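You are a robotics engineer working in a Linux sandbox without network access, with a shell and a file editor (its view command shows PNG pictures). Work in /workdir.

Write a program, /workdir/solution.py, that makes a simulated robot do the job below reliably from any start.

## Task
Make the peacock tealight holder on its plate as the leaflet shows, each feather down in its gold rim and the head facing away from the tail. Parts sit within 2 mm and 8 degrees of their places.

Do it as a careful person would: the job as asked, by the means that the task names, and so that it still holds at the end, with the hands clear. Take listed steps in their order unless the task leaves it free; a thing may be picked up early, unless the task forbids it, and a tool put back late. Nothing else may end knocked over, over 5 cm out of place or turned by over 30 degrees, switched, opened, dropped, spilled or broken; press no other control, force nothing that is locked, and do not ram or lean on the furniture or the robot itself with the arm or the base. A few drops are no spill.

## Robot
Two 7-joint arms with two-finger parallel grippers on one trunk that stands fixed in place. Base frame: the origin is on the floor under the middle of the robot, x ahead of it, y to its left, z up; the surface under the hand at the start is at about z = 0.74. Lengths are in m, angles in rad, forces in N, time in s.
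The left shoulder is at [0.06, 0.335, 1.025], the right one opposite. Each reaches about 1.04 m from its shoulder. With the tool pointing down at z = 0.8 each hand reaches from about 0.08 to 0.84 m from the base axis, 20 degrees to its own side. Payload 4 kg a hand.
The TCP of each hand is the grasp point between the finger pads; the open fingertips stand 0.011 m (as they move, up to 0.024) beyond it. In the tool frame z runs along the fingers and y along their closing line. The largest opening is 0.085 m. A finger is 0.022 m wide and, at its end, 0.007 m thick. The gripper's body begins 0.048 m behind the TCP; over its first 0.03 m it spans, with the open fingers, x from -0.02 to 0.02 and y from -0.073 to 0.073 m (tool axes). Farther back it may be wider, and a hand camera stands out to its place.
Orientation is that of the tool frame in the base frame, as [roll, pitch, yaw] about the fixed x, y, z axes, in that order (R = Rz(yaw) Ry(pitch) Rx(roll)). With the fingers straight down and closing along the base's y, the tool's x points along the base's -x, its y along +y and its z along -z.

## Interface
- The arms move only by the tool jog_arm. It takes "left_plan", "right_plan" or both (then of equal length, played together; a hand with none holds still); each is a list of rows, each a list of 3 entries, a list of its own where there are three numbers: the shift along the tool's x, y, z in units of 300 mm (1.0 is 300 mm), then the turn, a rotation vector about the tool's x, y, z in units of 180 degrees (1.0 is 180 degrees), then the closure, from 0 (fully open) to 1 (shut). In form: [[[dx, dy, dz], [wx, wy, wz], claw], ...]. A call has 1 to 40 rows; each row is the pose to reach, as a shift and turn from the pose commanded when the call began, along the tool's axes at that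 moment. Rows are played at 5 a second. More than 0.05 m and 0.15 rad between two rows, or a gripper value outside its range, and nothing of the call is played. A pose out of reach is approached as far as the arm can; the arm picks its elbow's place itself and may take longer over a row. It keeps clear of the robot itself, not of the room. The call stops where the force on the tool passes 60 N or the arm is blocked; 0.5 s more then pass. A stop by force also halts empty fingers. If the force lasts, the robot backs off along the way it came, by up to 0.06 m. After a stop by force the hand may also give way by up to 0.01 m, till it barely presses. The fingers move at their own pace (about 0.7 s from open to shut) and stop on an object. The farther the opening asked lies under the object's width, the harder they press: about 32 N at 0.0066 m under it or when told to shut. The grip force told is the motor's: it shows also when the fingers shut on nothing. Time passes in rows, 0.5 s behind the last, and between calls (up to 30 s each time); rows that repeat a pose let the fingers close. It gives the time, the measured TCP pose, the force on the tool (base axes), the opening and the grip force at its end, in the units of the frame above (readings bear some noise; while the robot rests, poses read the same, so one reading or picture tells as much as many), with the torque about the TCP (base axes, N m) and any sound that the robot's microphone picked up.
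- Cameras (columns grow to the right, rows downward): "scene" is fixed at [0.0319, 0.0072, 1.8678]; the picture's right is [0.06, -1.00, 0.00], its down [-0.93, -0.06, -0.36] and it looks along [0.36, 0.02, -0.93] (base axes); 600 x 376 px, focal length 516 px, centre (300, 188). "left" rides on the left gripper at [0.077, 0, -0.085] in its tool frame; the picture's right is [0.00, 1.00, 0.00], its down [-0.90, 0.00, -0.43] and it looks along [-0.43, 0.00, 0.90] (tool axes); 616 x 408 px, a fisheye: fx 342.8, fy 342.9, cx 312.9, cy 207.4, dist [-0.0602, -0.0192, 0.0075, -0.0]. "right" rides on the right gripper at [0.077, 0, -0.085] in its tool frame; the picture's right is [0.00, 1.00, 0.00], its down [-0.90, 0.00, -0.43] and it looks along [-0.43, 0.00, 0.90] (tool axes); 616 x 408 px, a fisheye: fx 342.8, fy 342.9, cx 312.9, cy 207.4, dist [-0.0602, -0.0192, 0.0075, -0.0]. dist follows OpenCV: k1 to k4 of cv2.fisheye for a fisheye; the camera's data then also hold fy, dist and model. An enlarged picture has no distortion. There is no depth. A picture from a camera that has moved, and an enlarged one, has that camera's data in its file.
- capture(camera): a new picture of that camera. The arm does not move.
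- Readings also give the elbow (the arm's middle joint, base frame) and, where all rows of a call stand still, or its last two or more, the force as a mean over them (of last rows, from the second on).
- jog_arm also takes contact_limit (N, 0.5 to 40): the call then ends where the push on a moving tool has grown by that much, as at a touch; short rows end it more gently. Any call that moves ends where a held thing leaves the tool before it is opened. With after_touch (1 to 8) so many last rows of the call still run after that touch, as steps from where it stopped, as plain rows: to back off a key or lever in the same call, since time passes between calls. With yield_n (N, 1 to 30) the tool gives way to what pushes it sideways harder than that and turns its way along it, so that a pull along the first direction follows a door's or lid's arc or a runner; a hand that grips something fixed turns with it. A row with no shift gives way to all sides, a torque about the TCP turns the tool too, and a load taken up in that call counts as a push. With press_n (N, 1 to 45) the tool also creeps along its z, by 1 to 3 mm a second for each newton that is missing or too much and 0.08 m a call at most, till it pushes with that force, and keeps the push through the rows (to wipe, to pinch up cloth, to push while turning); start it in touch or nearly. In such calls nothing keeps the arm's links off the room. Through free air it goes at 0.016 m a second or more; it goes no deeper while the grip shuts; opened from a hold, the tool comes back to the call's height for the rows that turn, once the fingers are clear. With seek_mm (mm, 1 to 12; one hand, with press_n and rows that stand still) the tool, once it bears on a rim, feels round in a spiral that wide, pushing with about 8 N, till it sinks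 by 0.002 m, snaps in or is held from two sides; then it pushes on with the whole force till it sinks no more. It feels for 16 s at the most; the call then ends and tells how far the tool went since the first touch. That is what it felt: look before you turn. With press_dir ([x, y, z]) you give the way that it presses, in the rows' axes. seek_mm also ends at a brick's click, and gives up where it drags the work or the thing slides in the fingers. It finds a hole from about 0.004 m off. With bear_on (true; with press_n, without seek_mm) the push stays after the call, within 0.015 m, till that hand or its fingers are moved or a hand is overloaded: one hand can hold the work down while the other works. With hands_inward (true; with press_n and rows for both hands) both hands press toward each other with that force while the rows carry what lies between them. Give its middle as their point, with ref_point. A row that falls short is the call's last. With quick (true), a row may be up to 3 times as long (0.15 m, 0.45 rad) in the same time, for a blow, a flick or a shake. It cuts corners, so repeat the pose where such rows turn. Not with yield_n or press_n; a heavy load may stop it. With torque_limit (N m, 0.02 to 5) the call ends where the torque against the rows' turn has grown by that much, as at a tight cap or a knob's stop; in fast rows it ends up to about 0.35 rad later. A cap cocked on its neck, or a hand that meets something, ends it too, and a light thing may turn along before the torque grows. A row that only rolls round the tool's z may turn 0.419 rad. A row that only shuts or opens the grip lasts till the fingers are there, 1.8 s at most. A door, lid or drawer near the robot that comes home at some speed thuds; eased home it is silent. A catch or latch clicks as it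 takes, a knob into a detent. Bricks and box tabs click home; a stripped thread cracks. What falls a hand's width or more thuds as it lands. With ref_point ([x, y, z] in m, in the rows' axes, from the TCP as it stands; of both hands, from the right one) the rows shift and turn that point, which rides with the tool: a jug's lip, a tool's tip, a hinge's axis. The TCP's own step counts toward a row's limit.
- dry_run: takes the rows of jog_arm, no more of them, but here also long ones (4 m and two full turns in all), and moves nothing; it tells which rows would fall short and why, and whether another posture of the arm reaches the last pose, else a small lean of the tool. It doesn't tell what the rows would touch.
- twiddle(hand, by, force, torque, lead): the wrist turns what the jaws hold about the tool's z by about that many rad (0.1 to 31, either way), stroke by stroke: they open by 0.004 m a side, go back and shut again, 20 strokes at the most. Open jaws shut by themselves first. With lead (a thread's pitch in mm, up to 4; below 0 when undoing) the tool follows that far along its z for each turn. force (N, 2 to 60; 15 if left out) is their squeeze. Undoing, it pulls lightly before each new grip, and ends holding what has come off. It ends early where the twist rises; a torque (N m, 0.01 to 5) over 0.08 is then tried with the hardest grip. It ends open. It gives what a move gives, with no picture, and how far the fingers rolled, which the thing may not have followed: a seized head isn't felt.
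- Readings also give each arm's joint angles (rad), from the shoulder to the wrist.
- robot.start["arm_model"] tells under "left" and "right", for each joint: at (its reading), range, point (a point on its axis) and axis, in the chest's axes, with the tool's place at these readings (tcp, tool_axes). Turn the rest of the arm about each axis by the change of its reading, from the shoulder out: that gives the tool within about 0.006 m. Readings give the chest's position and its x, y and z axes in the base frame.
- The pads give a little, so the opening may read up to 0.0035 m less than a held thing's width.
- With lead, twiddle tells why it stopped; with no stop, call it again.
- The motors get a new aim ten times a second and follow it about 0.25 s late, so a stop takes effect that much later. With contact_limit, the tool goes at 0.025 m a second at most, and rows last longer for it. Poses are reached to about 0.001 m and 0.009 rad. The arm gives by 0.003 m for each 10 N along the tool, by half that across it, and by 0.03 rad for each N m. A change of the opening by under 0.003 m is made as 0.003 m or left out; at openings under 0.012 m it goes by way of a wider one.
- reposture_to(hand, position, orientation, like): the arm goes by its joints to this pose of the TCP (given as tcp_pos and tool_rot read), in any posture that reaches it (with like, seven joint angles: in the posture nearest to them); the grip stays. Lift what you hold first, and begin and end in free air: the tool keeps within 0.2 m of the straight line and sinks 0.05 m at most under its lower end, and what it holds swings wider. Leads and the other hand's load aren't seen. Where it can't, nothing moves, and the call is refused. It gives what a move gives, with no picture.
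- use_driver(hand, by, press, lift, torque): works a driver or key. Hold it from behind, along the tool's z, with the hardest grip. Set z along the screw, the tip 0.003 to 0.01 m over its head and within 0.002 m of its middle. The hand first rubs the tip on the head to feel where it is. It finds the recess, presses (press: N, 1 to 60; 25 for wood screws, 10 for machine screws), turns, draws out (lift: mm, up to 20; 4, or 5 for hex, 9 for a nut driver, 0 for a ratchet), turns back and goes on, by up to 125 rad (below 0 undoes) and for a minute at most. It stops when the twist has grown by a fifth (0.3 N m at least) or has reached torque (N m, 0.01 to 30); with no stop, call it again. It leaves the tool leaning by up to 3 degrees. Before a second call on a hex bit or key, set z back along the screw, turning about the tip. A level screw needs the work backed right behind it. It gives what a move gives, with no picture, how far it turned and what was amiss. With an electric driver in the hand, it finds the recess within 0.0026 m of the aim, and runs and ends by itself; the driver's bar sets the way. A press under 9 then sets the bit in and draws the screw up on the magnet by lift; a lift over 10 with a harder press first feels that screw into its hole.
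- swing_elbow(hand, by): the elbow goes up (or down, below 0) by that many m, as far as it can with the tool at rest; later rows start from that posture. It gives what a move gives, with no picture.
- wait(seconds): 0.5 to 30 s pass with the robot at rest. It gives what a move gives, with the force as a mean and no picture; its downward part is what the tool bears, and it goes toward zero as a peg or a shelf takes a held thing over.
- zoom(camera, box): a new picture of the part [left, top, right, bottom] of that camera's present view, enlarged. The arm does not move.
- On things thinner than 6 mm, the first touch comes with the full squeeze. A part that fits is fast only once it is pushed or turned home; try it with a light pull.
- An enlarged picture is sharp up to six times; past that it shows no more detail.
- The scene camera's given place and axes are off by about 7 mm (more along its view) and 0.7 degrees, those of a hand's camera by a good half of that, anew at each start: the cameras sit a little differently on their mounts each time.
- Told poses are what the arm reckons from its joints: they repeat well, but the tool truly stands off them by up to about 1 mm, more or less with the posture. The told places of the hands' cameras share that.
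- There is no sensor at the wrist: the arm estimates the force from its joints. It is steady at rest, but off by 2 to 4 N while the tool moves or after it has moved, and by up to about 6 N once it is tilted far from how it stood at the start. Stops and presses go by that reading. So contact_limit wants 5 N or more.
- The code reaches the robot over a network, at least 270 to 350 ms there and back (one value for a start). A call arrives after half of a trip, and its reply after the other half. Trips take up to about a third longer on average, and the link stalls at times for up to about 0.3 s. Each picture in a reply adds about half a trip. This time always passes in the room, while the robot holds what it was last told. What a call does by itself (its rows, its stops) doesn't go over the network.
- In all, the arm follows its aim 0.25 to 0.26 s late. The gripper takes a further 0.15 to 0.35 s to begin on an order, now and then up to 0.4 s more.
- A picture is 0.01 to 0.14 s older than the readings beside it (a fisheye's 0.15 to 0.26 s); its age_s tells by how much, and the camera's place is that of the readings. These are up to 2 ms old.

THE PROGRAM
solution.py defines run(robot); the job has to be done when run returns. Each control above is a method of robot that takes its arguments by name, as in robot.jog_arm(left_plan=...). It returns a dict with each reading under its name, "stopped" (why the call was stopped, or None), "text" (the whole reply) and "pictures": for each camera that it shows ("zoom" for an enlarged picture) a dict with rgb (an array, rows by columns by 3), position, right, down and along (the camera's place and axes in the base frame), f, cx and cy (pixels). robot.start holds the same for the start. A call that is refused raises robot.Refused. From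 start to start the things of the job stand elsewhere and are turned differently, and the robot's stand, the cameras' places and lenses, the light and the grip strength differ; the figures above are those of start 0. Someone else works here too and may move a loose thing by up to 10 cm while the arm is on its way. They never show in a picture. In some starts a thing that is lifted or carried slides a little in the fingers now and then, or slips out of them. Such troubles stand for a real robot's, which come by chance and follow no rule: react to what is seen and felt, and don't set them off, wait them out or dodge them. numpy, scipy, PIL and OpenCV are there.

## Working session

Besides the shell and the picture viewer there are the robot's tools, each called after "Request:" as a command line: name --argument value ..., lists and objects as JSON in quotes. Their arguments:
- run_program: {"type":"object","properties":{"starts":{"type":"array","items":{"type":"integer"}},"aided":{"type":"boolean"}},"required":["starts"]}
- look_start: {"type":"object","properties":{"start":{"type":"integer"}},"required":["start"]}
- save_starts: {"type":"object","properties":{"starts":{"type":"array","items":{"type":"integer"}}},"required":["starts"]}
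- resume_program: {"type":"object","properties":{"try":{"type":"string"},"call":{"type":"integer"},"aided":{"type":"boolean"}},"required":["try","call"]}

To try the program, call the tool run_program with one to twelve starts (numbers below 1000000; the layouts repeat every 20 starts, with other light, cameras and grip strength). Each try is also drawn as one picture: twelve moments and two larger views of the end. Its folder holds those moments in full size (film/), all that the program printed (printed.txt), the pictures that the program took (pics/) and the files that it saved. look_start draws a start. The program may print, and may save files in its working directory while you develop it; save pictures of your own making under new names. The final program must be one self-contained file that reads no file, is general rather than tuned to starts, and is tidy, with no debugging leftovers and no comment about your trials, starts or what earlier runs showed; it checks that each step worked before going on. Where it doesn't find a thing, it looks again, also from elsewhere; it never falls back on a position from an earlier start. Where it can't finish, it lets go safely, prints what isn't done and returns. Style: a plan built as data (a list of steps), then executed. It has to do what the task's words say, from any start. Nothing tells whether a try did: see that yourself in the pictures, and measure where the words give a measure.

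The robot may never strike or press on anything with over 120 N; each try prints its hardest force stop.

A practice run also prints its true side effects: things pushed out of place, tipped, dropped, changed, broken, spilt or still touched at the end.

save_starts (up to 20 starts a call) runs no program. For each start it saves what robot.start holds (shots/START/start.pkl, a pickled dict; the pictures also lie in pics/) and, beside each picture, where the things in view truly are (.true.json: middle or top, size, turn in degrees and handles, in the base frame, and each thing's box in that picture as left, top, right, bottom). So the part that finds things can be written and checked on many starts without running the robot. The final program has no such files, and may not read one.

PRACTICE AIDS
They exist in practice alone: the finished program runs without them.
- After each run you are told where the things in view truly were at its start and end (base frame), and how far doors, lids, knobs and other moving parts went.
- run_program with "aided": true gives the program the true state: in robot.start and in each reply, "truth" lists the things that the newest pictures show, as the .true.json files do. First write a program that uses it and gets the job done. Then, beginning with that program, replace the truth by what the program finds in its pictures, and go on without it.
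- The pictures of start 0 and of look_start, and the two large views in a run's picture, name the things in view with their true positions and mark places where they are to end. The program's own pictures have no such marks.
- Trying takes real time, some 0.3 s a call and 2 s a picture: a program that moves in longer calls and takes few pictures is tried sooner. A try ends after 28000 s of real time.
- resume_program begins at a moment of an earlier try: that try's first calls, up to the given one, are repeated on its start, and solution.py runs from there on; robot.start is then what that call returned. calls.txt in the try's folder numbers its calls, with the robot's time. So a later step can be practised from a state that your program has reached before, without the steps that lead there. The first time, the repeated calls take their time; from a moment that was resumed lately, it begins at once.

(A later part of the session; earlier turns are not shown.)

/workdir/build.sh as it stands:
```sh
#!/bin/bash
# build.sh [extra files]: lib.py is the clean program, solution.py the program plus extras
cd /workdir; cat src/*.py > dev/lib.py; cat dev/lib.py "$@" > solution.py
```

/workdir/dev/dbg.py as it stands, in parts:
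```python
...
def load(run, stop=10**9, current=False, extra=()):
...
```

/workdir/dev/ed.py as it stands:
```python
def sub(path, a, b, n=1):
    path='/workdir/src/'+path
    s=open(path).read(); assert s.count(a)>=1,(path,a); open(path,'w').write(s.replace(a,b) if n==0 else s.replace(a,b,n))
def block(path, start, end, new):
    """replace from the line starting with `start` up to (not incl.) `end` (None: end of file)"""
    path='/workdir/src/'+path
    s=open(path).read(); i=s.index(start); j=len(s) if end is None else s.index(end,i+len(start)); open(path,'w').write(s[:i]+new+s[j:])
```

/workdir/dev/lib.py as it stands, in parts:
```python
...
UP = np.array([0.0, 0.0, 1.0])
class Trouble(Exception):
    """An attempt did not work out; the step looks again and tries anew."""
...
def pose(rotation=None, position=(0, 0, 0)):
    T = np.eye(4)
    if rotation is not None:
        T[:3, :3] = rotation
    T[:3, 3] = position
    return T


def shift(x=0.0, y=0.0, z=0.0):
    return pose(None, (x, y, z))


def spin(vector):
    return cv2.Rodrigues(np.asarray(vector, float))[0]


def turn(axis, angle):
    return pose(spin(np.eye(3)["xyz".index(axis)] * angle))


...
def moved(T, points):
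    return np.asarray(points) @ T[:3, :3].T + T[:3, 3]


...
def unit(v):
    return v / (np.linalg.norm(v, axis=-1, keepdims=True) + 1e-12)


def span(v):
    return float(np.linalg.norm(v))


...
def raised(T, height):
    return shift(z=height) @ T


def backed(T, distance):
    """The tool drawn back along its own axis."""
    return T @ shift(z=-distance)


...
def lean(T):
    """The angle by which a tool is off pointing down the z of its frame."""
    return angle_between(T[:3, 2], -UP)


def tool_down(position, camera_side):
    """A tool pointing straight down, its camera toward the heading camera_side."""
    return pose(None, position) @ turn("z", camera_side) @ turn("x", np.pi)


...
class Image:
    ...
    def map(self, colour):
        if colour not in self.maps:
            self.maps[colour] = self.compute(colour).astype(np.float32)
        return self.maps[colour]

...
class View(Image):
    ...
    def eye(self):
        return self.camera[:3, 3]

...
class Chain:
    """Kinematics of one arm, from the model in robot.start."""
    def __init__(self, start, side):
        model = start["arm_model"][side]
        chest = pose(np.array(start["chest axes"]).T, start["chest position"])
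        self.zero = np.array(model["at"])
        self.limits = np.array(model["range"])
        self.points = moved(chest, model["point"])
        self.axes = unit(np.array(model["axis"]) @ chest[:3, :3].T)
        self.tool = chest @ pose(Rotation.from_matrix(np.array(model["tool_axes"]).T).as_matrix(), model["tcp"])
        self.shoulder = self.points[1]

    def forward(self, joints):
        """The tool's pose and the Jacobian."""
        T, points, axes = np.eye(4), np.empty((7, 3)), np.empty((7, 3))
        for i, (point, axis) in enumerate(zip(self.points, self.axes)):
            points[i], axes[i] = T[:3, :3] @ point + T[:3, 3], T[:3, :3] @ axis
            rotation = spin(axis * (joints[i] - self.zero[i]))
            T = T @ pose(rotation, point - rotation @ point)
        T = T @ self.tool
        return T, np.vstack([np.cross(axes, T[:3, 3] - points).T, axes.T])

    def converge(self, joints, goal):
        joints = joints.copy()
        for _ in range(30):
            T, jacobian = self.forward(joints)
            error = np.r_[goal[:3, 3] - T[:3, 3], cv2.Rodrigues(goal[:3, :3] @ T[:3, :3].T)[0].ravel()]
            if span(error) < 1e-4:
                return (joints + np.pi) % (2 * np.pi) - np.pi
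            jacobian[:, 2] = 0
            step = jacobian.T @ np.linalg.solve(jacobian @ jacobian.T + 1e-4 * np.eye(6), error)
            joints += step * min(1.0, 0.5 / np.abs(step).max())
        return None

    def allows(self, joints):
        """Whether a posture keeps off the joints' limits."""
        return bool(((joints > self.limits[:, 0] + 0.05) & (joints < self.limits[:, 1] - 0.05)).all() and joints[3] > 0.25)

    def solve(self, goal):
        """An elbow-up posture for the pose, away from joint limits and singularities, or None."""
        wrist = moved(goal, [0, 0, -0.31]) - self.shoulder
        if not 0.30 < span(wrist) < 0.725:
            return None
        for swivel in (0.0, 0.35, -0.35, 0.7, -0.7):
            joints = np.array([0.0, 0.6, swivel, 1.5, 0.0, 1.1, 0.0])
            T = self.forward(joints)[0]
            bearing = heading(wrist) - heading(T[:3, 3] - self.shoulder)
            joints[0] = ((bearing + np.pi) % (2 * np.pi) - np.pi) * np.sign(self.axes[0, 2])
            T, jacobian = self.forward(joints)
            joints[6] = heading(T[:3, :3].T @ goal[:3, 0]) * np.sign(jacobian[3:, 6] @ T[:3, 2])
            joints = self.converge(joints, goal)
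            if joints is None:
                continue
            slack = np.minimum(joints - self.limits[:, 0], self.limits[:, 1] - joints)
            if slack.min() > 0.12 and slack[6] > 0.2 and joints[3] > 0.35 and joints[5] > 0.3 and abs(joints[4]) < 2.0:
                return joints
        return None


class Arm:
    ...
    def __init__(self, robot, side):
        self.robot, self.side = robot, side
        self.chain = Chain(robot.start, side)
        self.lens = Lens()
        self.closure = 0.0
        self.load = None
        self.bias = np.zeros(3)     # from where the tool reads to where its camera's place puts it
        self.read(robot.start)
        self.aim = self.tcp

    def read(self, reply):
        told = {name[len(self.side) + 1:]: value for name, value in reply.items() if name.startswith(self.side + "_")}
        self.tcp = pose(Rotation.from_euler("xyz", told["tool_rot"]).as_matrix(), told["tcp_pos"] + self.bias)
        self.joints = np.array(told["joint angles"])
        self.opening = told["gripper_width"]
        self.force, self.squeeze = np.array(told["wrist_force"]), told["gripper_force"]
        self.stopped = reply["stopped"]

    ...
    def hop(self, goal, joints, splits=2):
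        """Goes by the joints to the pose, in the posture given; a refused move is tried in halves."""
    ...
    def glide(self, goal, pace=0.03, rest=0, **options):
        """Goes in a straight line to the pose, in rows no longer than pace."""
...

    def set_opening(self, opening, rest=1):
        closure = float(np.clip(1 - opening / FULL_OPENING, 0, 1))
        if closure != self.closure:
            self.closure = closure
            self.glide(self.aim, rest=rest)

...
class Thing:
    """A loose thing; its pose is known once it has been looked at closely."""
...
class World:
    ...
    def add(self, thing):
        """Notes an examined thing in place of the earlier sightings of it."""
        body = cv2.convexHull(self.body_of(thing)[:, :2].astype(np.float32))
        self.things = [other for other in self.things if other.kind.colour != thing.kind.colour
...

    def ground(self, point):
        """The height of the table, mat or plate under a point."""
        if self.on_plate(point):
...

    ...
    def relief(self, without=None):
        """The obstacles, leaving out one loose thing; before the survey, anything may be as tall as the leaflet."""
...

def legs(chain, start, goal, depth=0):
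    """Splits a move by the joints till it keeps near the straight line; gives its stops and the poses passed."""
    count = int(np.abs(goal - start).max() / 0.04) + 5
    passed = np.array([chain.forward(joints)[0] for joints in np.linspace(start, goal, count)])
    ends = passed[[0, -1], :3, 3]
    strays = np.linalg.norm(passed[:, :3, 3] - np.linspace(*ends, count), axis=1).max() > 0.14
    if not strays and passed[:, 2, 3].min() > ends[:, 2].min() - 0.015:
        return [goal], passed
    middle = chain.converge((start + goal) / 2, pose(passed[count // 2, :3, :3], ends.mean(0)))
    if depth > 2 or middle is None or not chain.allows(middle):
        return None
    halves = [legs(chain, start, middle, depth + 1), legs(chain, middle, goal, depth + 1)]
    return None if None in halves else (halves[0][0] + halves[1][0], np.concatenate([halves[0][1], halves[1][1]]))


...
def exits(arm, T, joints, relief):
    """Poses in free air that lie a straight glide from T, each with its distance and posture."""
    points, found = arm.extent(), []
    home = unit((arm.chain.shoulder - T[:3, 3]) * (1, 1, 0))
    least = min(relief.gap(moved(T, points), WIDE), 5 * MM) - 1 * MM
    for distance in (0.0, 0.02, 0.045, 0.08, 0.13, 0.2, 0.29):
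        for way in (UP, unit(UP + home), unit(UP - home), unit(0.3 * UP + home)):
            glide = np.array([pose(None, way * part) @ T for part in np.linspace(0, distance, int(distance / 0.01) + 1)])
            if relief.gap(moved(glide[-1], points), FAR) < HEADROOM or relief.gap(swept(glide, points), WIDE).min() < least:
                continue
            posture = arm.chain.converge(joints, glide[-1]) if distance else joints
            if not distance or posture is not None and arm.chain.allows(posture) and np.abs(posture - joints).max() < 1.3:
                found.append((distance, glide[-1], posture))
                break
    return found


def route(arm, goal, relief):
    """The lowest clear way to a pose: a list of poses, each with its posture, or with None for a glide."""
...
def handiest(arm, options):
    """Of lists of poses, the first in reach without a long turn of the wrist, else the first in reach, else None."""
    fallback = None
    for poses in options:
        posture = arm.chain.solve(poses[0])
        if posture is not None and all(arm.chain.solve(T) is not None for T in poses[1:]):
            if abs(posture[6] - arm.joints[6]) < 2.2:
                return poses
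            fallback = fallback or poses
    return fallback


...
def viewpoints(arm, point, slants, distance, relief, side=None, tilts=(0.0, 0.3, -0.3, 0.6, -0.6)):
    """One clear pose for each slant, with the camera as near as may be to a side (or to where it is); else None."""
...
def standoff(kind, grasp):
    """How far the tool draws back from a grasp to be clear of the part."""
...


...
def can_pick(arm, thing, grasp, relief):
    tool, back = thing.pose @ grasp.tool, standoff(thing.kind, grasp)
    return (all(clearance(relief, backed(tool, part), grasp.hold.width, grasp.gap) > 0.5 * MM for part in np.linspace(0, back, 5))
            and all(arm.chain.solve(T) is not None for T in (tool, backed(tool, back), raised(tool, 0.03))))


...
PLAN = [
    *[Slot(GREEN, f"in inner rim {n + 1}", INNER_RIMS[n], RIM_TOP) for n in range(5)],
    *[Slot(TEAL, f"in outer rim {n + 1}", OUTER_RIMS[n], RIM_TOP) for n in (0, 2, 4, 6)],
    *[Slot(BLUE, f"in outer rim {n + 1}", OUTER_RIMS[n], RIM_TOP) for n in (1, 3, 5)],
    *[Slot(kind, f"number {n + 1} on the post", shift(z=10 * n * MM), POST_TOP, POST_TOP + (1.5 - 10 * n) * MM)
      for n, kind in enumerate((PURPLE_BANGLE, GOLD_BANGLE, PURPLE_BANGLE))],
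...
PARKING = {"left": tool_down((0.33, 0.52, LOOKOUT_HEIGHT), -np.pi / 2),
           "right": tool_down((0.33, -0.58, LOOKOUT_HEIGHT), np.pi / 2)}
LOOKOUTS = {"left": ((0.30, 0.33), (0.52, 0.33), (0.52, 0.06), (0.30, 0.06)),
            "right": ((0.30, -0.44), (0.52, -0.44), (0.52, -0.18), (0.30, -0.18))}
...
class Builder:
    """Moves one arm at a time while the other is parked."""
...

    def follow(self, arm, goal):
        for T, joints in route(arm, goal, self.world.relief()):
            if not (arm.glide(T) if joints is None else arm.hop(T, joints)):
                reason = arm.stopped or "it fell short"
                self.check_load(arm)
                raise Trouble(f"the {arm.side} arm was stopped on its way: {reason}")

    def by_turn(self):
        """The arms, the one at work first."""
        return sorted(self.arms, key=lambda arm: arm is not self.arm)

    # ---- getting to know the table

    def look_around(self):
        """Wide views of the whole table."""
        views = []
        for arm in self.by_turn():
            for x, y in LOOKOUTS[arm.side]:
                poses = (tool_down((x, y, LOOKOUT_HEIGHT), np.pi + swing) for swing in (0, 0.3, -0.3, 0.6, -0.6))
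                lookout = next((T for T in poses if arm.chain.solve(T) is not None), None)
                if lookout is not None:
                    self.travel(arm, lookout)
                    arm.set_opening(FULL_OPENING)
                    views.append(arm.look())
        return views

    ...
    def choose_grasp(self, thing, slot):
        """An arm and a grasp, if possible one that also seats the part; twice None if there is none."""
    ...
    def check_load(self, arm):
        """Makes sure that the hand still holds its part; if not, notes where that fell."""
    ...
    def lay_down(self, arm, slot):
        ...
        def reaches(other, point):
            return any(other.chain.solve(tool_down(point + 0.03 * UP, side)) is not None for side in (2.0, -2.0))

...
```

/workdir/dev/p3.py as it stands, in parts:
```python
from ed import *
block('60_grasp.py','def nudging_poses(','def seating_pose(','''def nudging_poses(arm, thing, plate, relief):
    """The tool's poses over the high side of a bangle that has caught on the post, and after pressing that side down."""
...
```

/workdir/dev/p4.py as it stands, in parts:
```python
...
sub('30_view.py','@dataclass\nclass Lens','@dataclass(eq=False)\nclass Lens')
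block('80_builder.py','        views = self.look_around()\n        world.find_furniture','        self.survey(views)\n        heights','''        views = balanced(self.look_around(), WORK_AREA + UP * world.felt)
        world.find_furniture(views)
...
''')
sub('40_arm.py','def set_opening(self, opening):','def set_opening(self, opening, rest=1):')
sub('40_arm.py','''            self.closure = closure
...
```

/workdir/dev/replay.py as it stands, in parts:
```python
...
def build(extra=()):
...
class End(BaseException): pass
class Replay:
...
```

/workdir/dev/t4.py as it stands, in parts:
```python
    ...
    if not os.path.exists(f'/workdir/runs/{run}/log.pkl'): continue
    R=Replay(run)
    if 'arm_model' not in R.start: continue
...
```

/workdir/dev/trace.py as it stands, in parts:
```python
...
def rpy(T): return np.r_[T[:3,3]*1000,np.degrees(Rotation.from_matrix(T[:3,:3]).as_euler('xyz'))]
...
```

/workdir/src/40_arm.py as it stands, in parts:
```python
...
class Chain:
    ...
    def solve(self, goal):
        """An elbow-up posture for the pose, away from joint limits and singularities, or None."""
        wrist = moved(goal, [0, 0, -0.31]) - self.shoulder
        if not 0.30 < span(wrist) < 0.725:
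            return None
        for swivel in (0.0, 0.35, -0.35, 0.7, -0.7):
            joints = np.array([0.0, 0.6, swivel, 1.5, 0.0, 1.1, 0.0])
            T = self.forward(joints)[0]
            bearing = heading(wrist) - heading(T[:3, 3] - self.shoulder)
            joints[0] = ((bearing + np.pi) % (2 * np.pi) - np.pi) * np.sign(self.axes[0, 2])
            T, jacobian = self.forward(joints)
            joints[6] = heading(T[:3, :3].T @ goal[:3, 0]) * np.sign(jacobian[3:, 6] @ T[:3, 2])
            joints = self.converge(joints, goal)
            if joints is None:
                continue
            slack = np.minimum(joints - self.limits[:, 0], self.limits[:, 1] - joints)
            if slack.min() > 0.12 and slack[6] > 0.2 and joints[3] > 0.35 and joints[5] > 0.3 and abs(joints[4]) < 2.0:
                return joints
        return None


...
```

```bash
cd /workdir/dev && sed -i 's/    R=Replay(run)$/    try: R=Replay(run)\n    except Exception: continue/' t4.py && python t4.py
```

```text
011_start5 81 l like [1.37 0.99 0.   1.51 1.45 0.8  2.41] elb [ 0.13 -0.01  1.25] wr [ 0.16 -0.2   1.  ] tcp [ 0.4  -0.26  0.81] it found no way there; nothing retry ok
013_start11 546 r like [ 0.35  1.13  0.    1.08 -0.9   1.29 -0.97] elb [ 0.42 -0.2   1.2 ] wr [ 0.65 -0.11  1.02] tcp [0.54 0.1  0.82] it found no way there; nothing retry ok
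017_start11 282 r like [ 0.11  0.46  0.    2.22 -1.15  0.77 -0.69] elb [ 0.25 -0.31  1.4 ] wr [ 0.39 -0.29  1.12] tcp [ 0.39 -0.09  0.88] it found no way there; nothing retry ok
019_start0 71 r like [ 1.43  1.01  0.    0.81  0.    1.33 -0.38] elb [0.12 0.02 1.25] wr [0.15 0.32 1.17] tcp [0.15 0.32 0.86] it found no way there; nothing FAIL
019_start10 68 l like [ 1.46  1.17  0.    1.13  0.68  1.68 -2.58] elb [ 0.11 -0.05  1.19] wr [ 0.13 -0.29  0.98] tcp [ 0.3  -0.08  0.82] it found no way there; nothing FAIL
019_start4 112 l like [1.51 1.1  0.   1.01 0.99 1.15 2.78] elb [ 0.09 -0.04  1.22] wr [ 0.1  -0.31  1.05] tcp [ 0.33 -0.33  0.86] it found no way there; nothing FAIL
019_start7 86 r like [ 1.67  1.    0.    1.81  1.27  1.12 -2.77] elb [0.03 0.02 1.25] wr [0.01 0.12 0.95] tcp [0.28 0.12 0.8 ] it found no way there; nothing FAIL
[[0.06 0.33 0.9 ]
 [0.06 0.33 1.02]
 [0.15 0.45 1.17]
 [0.23 0.57 1.32]
 [0.39 0.44 1.35]
 [0.48 0.38 1.36]
 [0.48 0.38 1.19]]
 [1.026, 1.384, -1.028, 1.236, 1.721, 1.84, -0.916] [0.281, -0.0191, 1.1079] [0.3521, -0.1875, 0.7833]
time: 276.8
left_tcp_pos: [0.3521, -0.1874, 0.7833]
left_tool_rot: [-2.267, 0.003, -1.255]
left_wrist_force: [2.5, 0.5, -0.5]
left_ft_torque: [-0.1, 0.05, 0.11]
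left_gripper_width: 0.0164
left_gripper_force: 0.0
left_joint angles: [1.026, 1.384, -1.028, 1.236, 1.721, 1.84, -0.916]
left_elbow: [0.281, -0.0191, 1.1079]
left hand out of reach, approached as far as the arm can: row 1 (row 1: the arm would meet the other arm; short by 0.023 m and 0.0 rad)
right_tcp_pos: [0.3301, -0.5808, 1.09]
right_tool_rot: [-3.14, 0.003, 1.571]
right_wrist_force: [0.1, -1.0, -1.0]
right_ft_torque: [0.2, -0.01, 0.01]
right_gripper_width: 0.0852
right_gripper_force: 0.1
right_joint angles: [-0.693, 0.134, 0.068, [1.026, 1.384, -1.028, 1.236, 1.721, 1.84, -0.916] [0.281, -0.0191, 1.1079] [0.3521, -0.1874, 0.7833]
 [1.026, 1.384, -1.028, 1.236, 1.723, 1.84, -0.916] [0.281, -0.0191, 1.1079] [0.3521, -0.1874, 0.7833]
 [1.026, 1.384, -1.028, 1.236, 1.721, 1.84, -0.916] [0.281, -0.0191, 1.1079] [0.3521, -0.1874, 0.7833]
```

```bash
cd /workdir/dev && cat > t5.py <<'E'
from replay import *
import lib as M
np.set_printoptions(precision=2,suppress=True,linewidth=200)
def pts(ch,j):
    T=np.eye(4); P=[]
    for i,(p,a) in enumerate(zip(ch.points,ch.axes)):
        P.append(M.moved(T,p)); R=M.spin(a*(j[i]-ch.zero[i])); T=T@M.pose(R,p-R@p)
    return np.array(P+[(T@ch.tool)[:3,3]])
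rows=[];short=[]
for run in sorted(os.listdir('/workdir/runs')):
    try: R=Replay(run)
    except Exception: continue
    if 'arm_model' not in R.start: continue
    ch={s:M.Chain(R.start,s) for s in('left','right')}
    for i,(n,k,r) in enumerate(R.log):
        if isinstance(r,str) or n=='zoom': continue
        s=k.get('hand') or ('left' if 'left_plan' in k else 'right')
        if s+'_joint angles' not in r: continue
        j=np.array(r[s+'_joint angles']); P=pts(ch[s],j)
        line=np.vstack([np.linspace(P[1],P[3],6),np.linspace(P[3],P[5],8),np.linspace(P[5],P[7],6)])
        o=ch['left' if s=='right' else 'right'].shoulder
        d=lambda L,c: np.linalg.norm(L[:,:2]-c[:2],axis=1).min()
        rows.append((d(line,o),d(line,np.array([-0.05,0])),d(line[-6:],ch[s].shoulder),P[3][2],abs(j[2]),run,i))
        if 'out of reach' in r['text']: short.append((run,i,r['text'].split('out of reach')[1].split('\n')[0][38:160]))
for c in range(4):
    rows.sort(key=lambda r:r[c]); seen=set(); out=[]
    for r in rows:
        if r[5] not in seen: seen.add(r[5]); out.append(f'{r[c]:.3f} {r[5]}:{r[6]}')
    print(c,out[:7])
print(np.percentile([r[4] for r in rows],[50,90,99,100]))
for s in short: print(s)
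E
python t5.py
```

```text
0 ['0.098 019_start10:95', '0.111 019_start4:124', '0.112 016_start1:715', '0.127 013_start11:497', '0.145 017_start1:89', '0.146 013_start1:224', '0.147 019_start0:72']
1 ['0.123 019_start7:89', '0.137 015_start1:151', '0.141 016_start1:156', '0.147 013_start0:342', '0.155 011_start5:65', '0.158 013_start1:166', '0.161 019_start10:91']
2 ['0.216 013_start0:337', '0.235 019_start10:3', '0.236 015_start2:3', '0.237 016_start2:3', '0.237 017_start2:3', '0.238 017_start1:4', '0.238 011_start1:4']
3 ['1.102 016_start2:341', '1.108 019_start10:97', '1.111 016_start1:711', '1.138 016_start4:209', '1.138 019_start0:103', '1.148 013_start11:497', '1.162 013_start5:168']
[0.02 0.07 0.7  1.57]
('019_start10', 97, 'w 1 (row 1: the arm would meet the other arm; short by 0.009 m and 0.0 rad)')
('019_start10', 98, 'w 1 (row 1: the arm would meet the other arm; short by 0.023 m and 0.0 rad)')
('019_start10', 99, 'w 1 (row 1: the arm would meet the other arm; short by 0.023 m and 0.0 rad)')
('019_start10', 100, 'w 1 (row 1: the arm would meet the other arm; short by 0.023 m and 0.0 rad)')
('019_start10', 101, 'w 1 (row 1: the arm would meet the other arm; short by 0.023 m and 0.0 rad)')
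('019_start10', 102, 'w 1 (row 1: the arm would meet the other arm; short by 0.023 m and 0.0 rad)')
('019_start4', 126, 'w 1 (row 1: the arm would meet the other arm; short by 0.008 m and 0.0 rad)')
('019_start4', 127, 'w 1 (row 1: the arm would meet the other arm; short by 0.023 m and 0.0 rad)')
('019_start4', 128, 'w 1 (row 1: the arm would meet the other arm; short by 0.023 m and 0.0 rad)')
('019_start4', 129, 'w 1 (row 1: the arm would meet the other arm; short by 0.023 m and 0.0 rad)')
```

```bash
cd /workdir/dev && cat > e.py <<'E'
from ed import *
block('40_arm.py','    def forward(self, joints):','    def converge','''    def skeleton(self, joints):
        """The tool's pose, and a point and the direction of each joint's axis."""
        T, points, axes = np.eye(4), np.empty((7, 3)), np.empty((7, 3))
        for i, (point, axis) in enumerate(zip(self.points, self.axes)):
            points[i], axes[i] = T[:3, :3] @ point + T[:3, 3], T[:3, :3] @ axis
            rotation = spin(axis * (joints[i] - self.zero[i]))
            T = T @ pose(rotation, point - rotation @ point)
        return T @ self.tool, points, axes

    def forward(self, joints):
        """The tool's pose and the Jacobian."""
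        T, points, axes = self.skeleton(joints)
        return T, np.vstack([np.cross(axes, T[:3, 3] - points).T, axes.T])

    def room(self, joints):
        """How much farther than needed the links stay from the other arm and the camera's pole, and the hand from its own arm."""
        T, points, _ = self.skeleton(joints)
        hand = np.linspace(points[5], T[:3, 3], 5)[:, :2]
        links = np.vstack([np.linspace(points[1], points[3], 6)[:, :2], np.linspace(points[3], points[5], 7)[:, :2], hand])
        uprights = ((links, self.shoulder[:2] * (1, -1), 0.21), (links, self.pole[:2], 0.15), (hand, self.shoulder[:2], 0.2))
        return min(np.linalg.norm(part - upright, axis=1).min() - needed for part, upright, needed in uprights)

''')
sub('40_arm.py','''        self.shoulder = self.points[1]
''','''        self.shoulder, self.pole = self.points[1], moved(chest, (-0.05, 0, 0))
        self.shunned = []       # postures that the robot lately failed to get to
''')
block('40_arm.py','    def allows(self, joints):','        wrist = moved(goal','''    def allows(self, joints, least_room=0.0):
        """Whether a posture keeps off the joints' limits and the robot itself."""
        within = ((joints > self.limits[:, 0] + 0.05) & (joints < self.limits[:, 1] - 0.05)).all() and joints[3] > 0.25
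        return bool(within and self.room(joints) > least_room)

    def reaches(self, goal):
        """Whether the pose has a posture that is worth trying."""
        joints = self.solve(goal)
        return joints is not None and all(np.abs(joints - other).max() > 0.25 for other in self.shunned[-4:])

    def solve(self, goal):
        """An elbow-up posture for the pose, away from joint limits, singularities and the robot itself, or None."""
''')
sub('40_arm.py','''            if slack.min() > 0.12 and slack[6] > 0.2 and joints[3] > 0.35 and joints[5] > 0.3 and abs(joints[4]) < 2.0:
                return joints
''','''            if slack.min() > 0.12 and slack[6] > 0.2 and joints[3] > 0.35 and joints[5] > 0.3 and abs(joints[4]) < 2.0:
                if self.room(joints) > 0:
                    return joints
''')
sub('40_arm.py','''    def set_opening(''','''    def raise_elbow(self):
        try:
            self.read(self.robot.swing_elbow(hand=self.side, by=0.2))
        except self.robot.Refused as refusal:
            raise Trouble(f"the {self.side} elbow cannot be raised: {refusal}") from None

    def set_opening(''')
sub('40_arm.py','''        self.load = None
''','''        self.load = None
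        self.snags = 0          # how many ways in a row it could not follow
''')
sub('55_route.py','''def legs(chain, start, goal, depth=0):''','''def legs(chain, start, goal, depth=0):''')
sub('55_route.py','''not chain.allows(middle):''','''not chain.allows(middle, -0.03):''')
sub('55_route.py','''    for distance in (0.0, 0.02, 0.045, 0.08, 0.13, 0.2, 0.29):
        for way in (UP, unit(UP + home), unit(UP - home), unit(0.3 * UP + home)):
''','''    room = min(arm.chain.room(joints), 0) - 0.025
    ways = np.roll(unit(np.array([UP, UP + home, UP + (1, 0, 0), UP - home, 0.3 * UP + home])), -arm.snags, 0)
    for distance in (0.0, 0.02, 0.045, 0.08, 0.13, 0.2, 0.29):
        for way in ways:
''')
sub('55_route.py','''arm.chain.allows(posture) and''','''arm.chain.allows(posture, room) and''')
block('55_route.py','        posture = arm.chain.solve(poses[0])','            fallback = fallback or','''        if all(map(arm.chain.reaches, poses)):
            if abs(arm.chain.solve(poses[0])[6] - arm.joints[6]) < 2.2:
                return poses
''')
sub('60_grasp.py','''all(arm.chain.solve(T) is not None for T in (tool, backed(tool, back), raised(tool, 0.03))))''','''all(map(arm.chain.reaches, (tool, backed(tool, back), raised(tool, 0.03)))))''')
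block('80_builder.py','    def follow(self, arm, goal):','    def by_turn','''    def follow(self, arm, goal):
        """Takes the arm to the pose; where that fails, the next try goes another way or to another pose."""
        try:
            for T, joints in route(arm, goal, self.world.relief()):
                if not (arm.glide(T) if joints is None else arm.hop(T, joints)):
                    raise Trouble(f"the {arm.side} arm was stopped on its way: {arm.stopped or 'it fell short'}")
            arm.snags = 0
        except Trouble:
            self.check_load(arm)
            arm.snags += 1
            arm.chain.shunned += [joints for joints in [arm.chain.solve(goal)] if joints is not None]
            arm.raise_elbow()
            raise

''')
sub('80_builder.py','''next((T for T in poses if arm.chain.solve(T) is not None), None)''','''next(filter(arm.chain.reaches, poses), None)''')
sub('80_builder.py','''any(other.chain.solve(tool_down(point + 0.03 * UP, side)) is not None for side in (2.0, -2.0))''','''any(other.chain.reaches(tool_down(point + 0.03 * UP, side)) for side in (2.0, -2.0))''')
E
python e.py && cd .. && ./build.sh dev/trace.py dev/exp3.py && cd dev && cat > t6.py <<'E'
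from replay import *
import lib as M
R=Replay('019_start10')
for s in('left','right'):
    ch=M.Chain(R.start,s)
    print(s,'park',ch.room(ch.solve(M.PARKING[s])),[ (lambda j: None if j is None else round(ch.room(j),2))(ch.solve(M.tool_down((x,y,1.09),np.pi))) for x,y in M.LOOKOUTS[s]])
    for x in np.arange(.15,.85,.05): print('%.2f'%x,''.join('#' if any(ch.reaches(M.tool_down((x,y,.78),a)) for a in (2,-2)) else '.' for y in np.arange(.6,-.61,-.03)))
E
python t6.py
```

```text
left park 0.12834927466719548 [None, None, np.float64(0.2), np.float64(0.16)]
0.15 ...................######................
0.20 #.................########...............
0.25 ##...............###########.............
0.30 ####...........#################.........
0.35 #######.....####################.........
0.40 ###############################..........
0.45 ##############################...........
0.50 #############################............
0.55 ###########################..............
0.60 #########################................
0.65 #######################..................
0.70 #####################....................
0.75 ..###############........................
0.80 .........................................
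right park 0.1636237694591116 [np.float64(0.06), np.float64(0.2), np.float64(0.2), np.float64(0.08)]
0.15 ................######...................
0.20 ...............########.................#
0.25 ............############...............##
0.30 .........#################...........####
0.35 ..........####################...########
0.40 ..........###############################
0.45 ...........##############################
0.50 .............############################
0.55 ..............###########################
0.60 ................#########################
0.65 ..................#######################
0.70 ....................#####################
0.75 ........................###############..
0.80 .........................................
```

```bash
cd /workdir/dev && cat > t7.py <<'E'
from replay import *
import lib as M, json
np.set_printoptions(precision=2,suppress=True,linewidth=200)
R=Replay('019_start0'); ch=M.Chain(R.start,'left'); print(ch.limits.T)
for j4 in (2.0,2.1,2.2,2.3,2.4,2.5,2.6):
    T,P,_=ch.skeleton(np.array([0,.3,0,j4,0,1,0])); print(j4,round(M.span(P[5]-P[1]),3),end='; ')
print()
T,P,_=ch.skeleton(np.zeros(7)); print(P,T[:3,3])
near=[]
for s in range(20):
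    J=json.load(open(glob.glob(f'/workdir/shots/{s}/**/*scene*.true.json',recursive=True)[0])); ts=J['things'] if isinstance(J,dict) else J
    for t in ts:
        c=np.array(t['centre']); d=min(np.hypot(c[0]-.06,abs(c[1])-.335),9)
        if d<0.27: near.append((round(d,3),s,t['name'][:11],c[:2]))
for n in sorted(near,key=lambda n:n[0])[:25]: print(n)
E
python t7.py
```

```text
[[-3.05 -2.2  -3.05  0.03 -3.05 -2.04 -3.05]
 [ 3.05  2.2   3.05  2.53  3.05  2.04  3.05]]
2.0 0.407; 2.1 0.377; 2.2 0.347; 2.3 0.316; 2.4 0.284; 2.5 0.253; 2.6 0.222; 
[[0.06 0.33 0.9 ]
 [0.06 0.34 1.02]
 [0.06 0.34 1.24]
 [0.06 0.34 1.45]
 [0.06 0.33 1.65]
 [0.06 0.33 1.76]
 [0.06 0.33 1.93]] [0.06 0.33 2.07]
(np.float64(0.163), 0, 'small green', array([0.22, 0.34]))
(np.float64(0.175), 15, 'purple silk', array([ 0.23, -0.35]))
(np.float64(0.201), 1, 'gold silk b', array([ 0.25, -0.28]))
(np.float64(0.231), 15, 'gold silk b', array([ 0.26, -0.45]))
(np.float64(0.233), 9, 'gold silk b', array([ 0.29, -0.32]))
(np.float64(0.234), 0, 'large teal ', array([0.28, 0.41]))
(np.float64(0.24), 11, 'small green', array([0.27, 0.22]))
(np.float64(0.245), 0, 'large blue ', array([0.3 , 0.33]))
(np.float64(0.246), 1, 'large blue ', array([0.28, 0.22]))
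(np.float64(0.246), 17, 'purple silk', array([ 0.31, -0.33]))
(np.float64(0.25), 1, 'purple silk', array([ 0.24, -0.16]))
(np.float64(0.257), 18, 'purple silk', array([ 0.29, -0.22]))
(np.float64(0.259), 0, 'purple silk', array([ 0.25, -0.16]))
(np.float64(0.262), 13, 'gold silk b', array([ 0.32, -0.38]))
(np.float64(0.264), 4, 'small green', array([0.28, 0.2 ]))
(np.float64(0.264), 12, 'gold silk b', array([ 0.26, -0.51]))
(np.float64(0.266), 12, 'purple silk', array([ 0.33, -0.35]))
(np.float64(0.268), 13, 'purple silk', array([ 0.29, -0.2 ]))
(np.float64(0.269), 11, 'candle cup', array([ 0.33, -0.35]))
```

```bash
cd /workdir/dev && cat > e.py <<'E'
from ed import *
sub('40_arm.py','hand = np.linspace(points[5], T[:3, 3], 5)[:, :2]','hand = np.linspace(points[5], backed(T, 0.08)[:3, 3], 4)[:, :2]')
sub('40_arm.py','(1, -1), 0.21)','(1, -1), 0.2)')
sub('40_arm.py','self.shoulder[:2], 0.2))','self.shoulder[:2], 0.18))')
sub('40_arm.py','if not 0.30 < span(wrist)','if not 0.29 < span(wrist)')
E
python e.py && cd .. && ./build.sh dev/trace.py && cd dev && cat > t8.py <<'E'
from replay import *
M=build()
import time
R=Replay('019_start0',52); B=[]
init=M.Builder.__init__
def keep(s,r): init(s,r); B.append(s)
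M.Builder.__init__=keep
M.execute=lambda b,p: (_ for _ in ()).throw(End('x'))
try: M.run(R)
except End as e: print(e)
b=B[0]; w=b.world; print(M.rpy(w.plate), len(w.things))
w.things=[]
for a in b.arms:
    a.aim=a.tcp=M.PARKING[a.side]; a.joints=a.chain.solve(a.aim); a.opening=.085
for kind,slot,p in ((M.GREEN,M.PLAN[0],(.22,.34)),(M.TEAL,M.PLAN[5],(.24,.28)),(M.TEAL,M.PLAN[5],(.23,.42)),(M.PURPLE_BANGLE,M.PLAN[12],(.22,-.35)),(M.PURPLE_BANGLE,M.PLAN[12],(.2,-.1)),(M.HEAD,M.PLAN[17],(.25,-.4)),(M.CUP,M.PLAN[15],(.23,-.3)),(M.BLUE,M.PLAN[9],(.2,.05))):
    out=''
    for yaw in range(0,360,45):
        T=M.shift(*p,w.ground(np.r_[p,0]))@M.turn('z',yaw*M.DEG); t=M.Thing(kind,M.moved(T,kind.middle),T); w.things=[t]
        arm,g=b.choose_grasp(t,slot)
        if g is None: out+=' none'; continue
        try: M.route(arm,M.backed(T@g.tool,M.standoff(kind,g)),w.relief()); ok=''
        except M.Trouble: ok='!'
        out+=f" {arm.side[0]}{'S' if g.seats else 'm'}{M.lean(T@g.tool)/M.DEG:.0f}{ok}"
    rel=w.relief(); v=[a.side[0]+str(len(tl)) for tl in((0.,),(.3,-.3,.6,-.6)) for a in b.arms if M.viewpoints(a,t.place,((.48,.26),(.12,-.26)),.21,rel,None,tl)]
    print(kind.name,p,out,v)
E
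python t8.py
```

```text
calls 44 sim 181 cpu 8 real 8
x
[394.3  25.3 763.4   0.    0.    0.1] 22
small green feather (0.22, 0.34)  rm30 lm30 lm30 rm40 rm30 lm30 lm30 rm40 ['l4', 'r4']
large teal feather (0.24, 0.28)  rS20 rm10 rm12 rS20 rS20 rm12 rm10 rS20 ['r1', 'l4', 'r4']
large teal feather (0.23, 0.42)  lS20 lS20 lm30 rm30 lS20 lS20 lm30 rm30 ['l4', 'r4']
purple bangle (0.22, -0.35)  rm30 rm30 rm30 rm30 rm30 rm30 rm30 rm30 ['l4', 'r4']
purple bangle (0.2, -0.1)  lS0 lS0 lS0 lS0 lS0 lS0 lS0 lS0 ['l1', 'r1', 'l4', 'r4']
peacock head (0.25, -0.4)  rS20 lS20 lS10 rS20 rS20 lS20 lS10 rS20 ['r4']
candle cup (0.23, -0.3)  lm20 lm20 lm20 lm20 lm20 lm20 lm20 lm20 ['l4', 'r4']
large blue feather (0.2, 0.05)  rS0 rS0 rS0 rS0 rS0 rS0 rS0 rS0 ['l1', 'r1', 'l4', 'r4']
```

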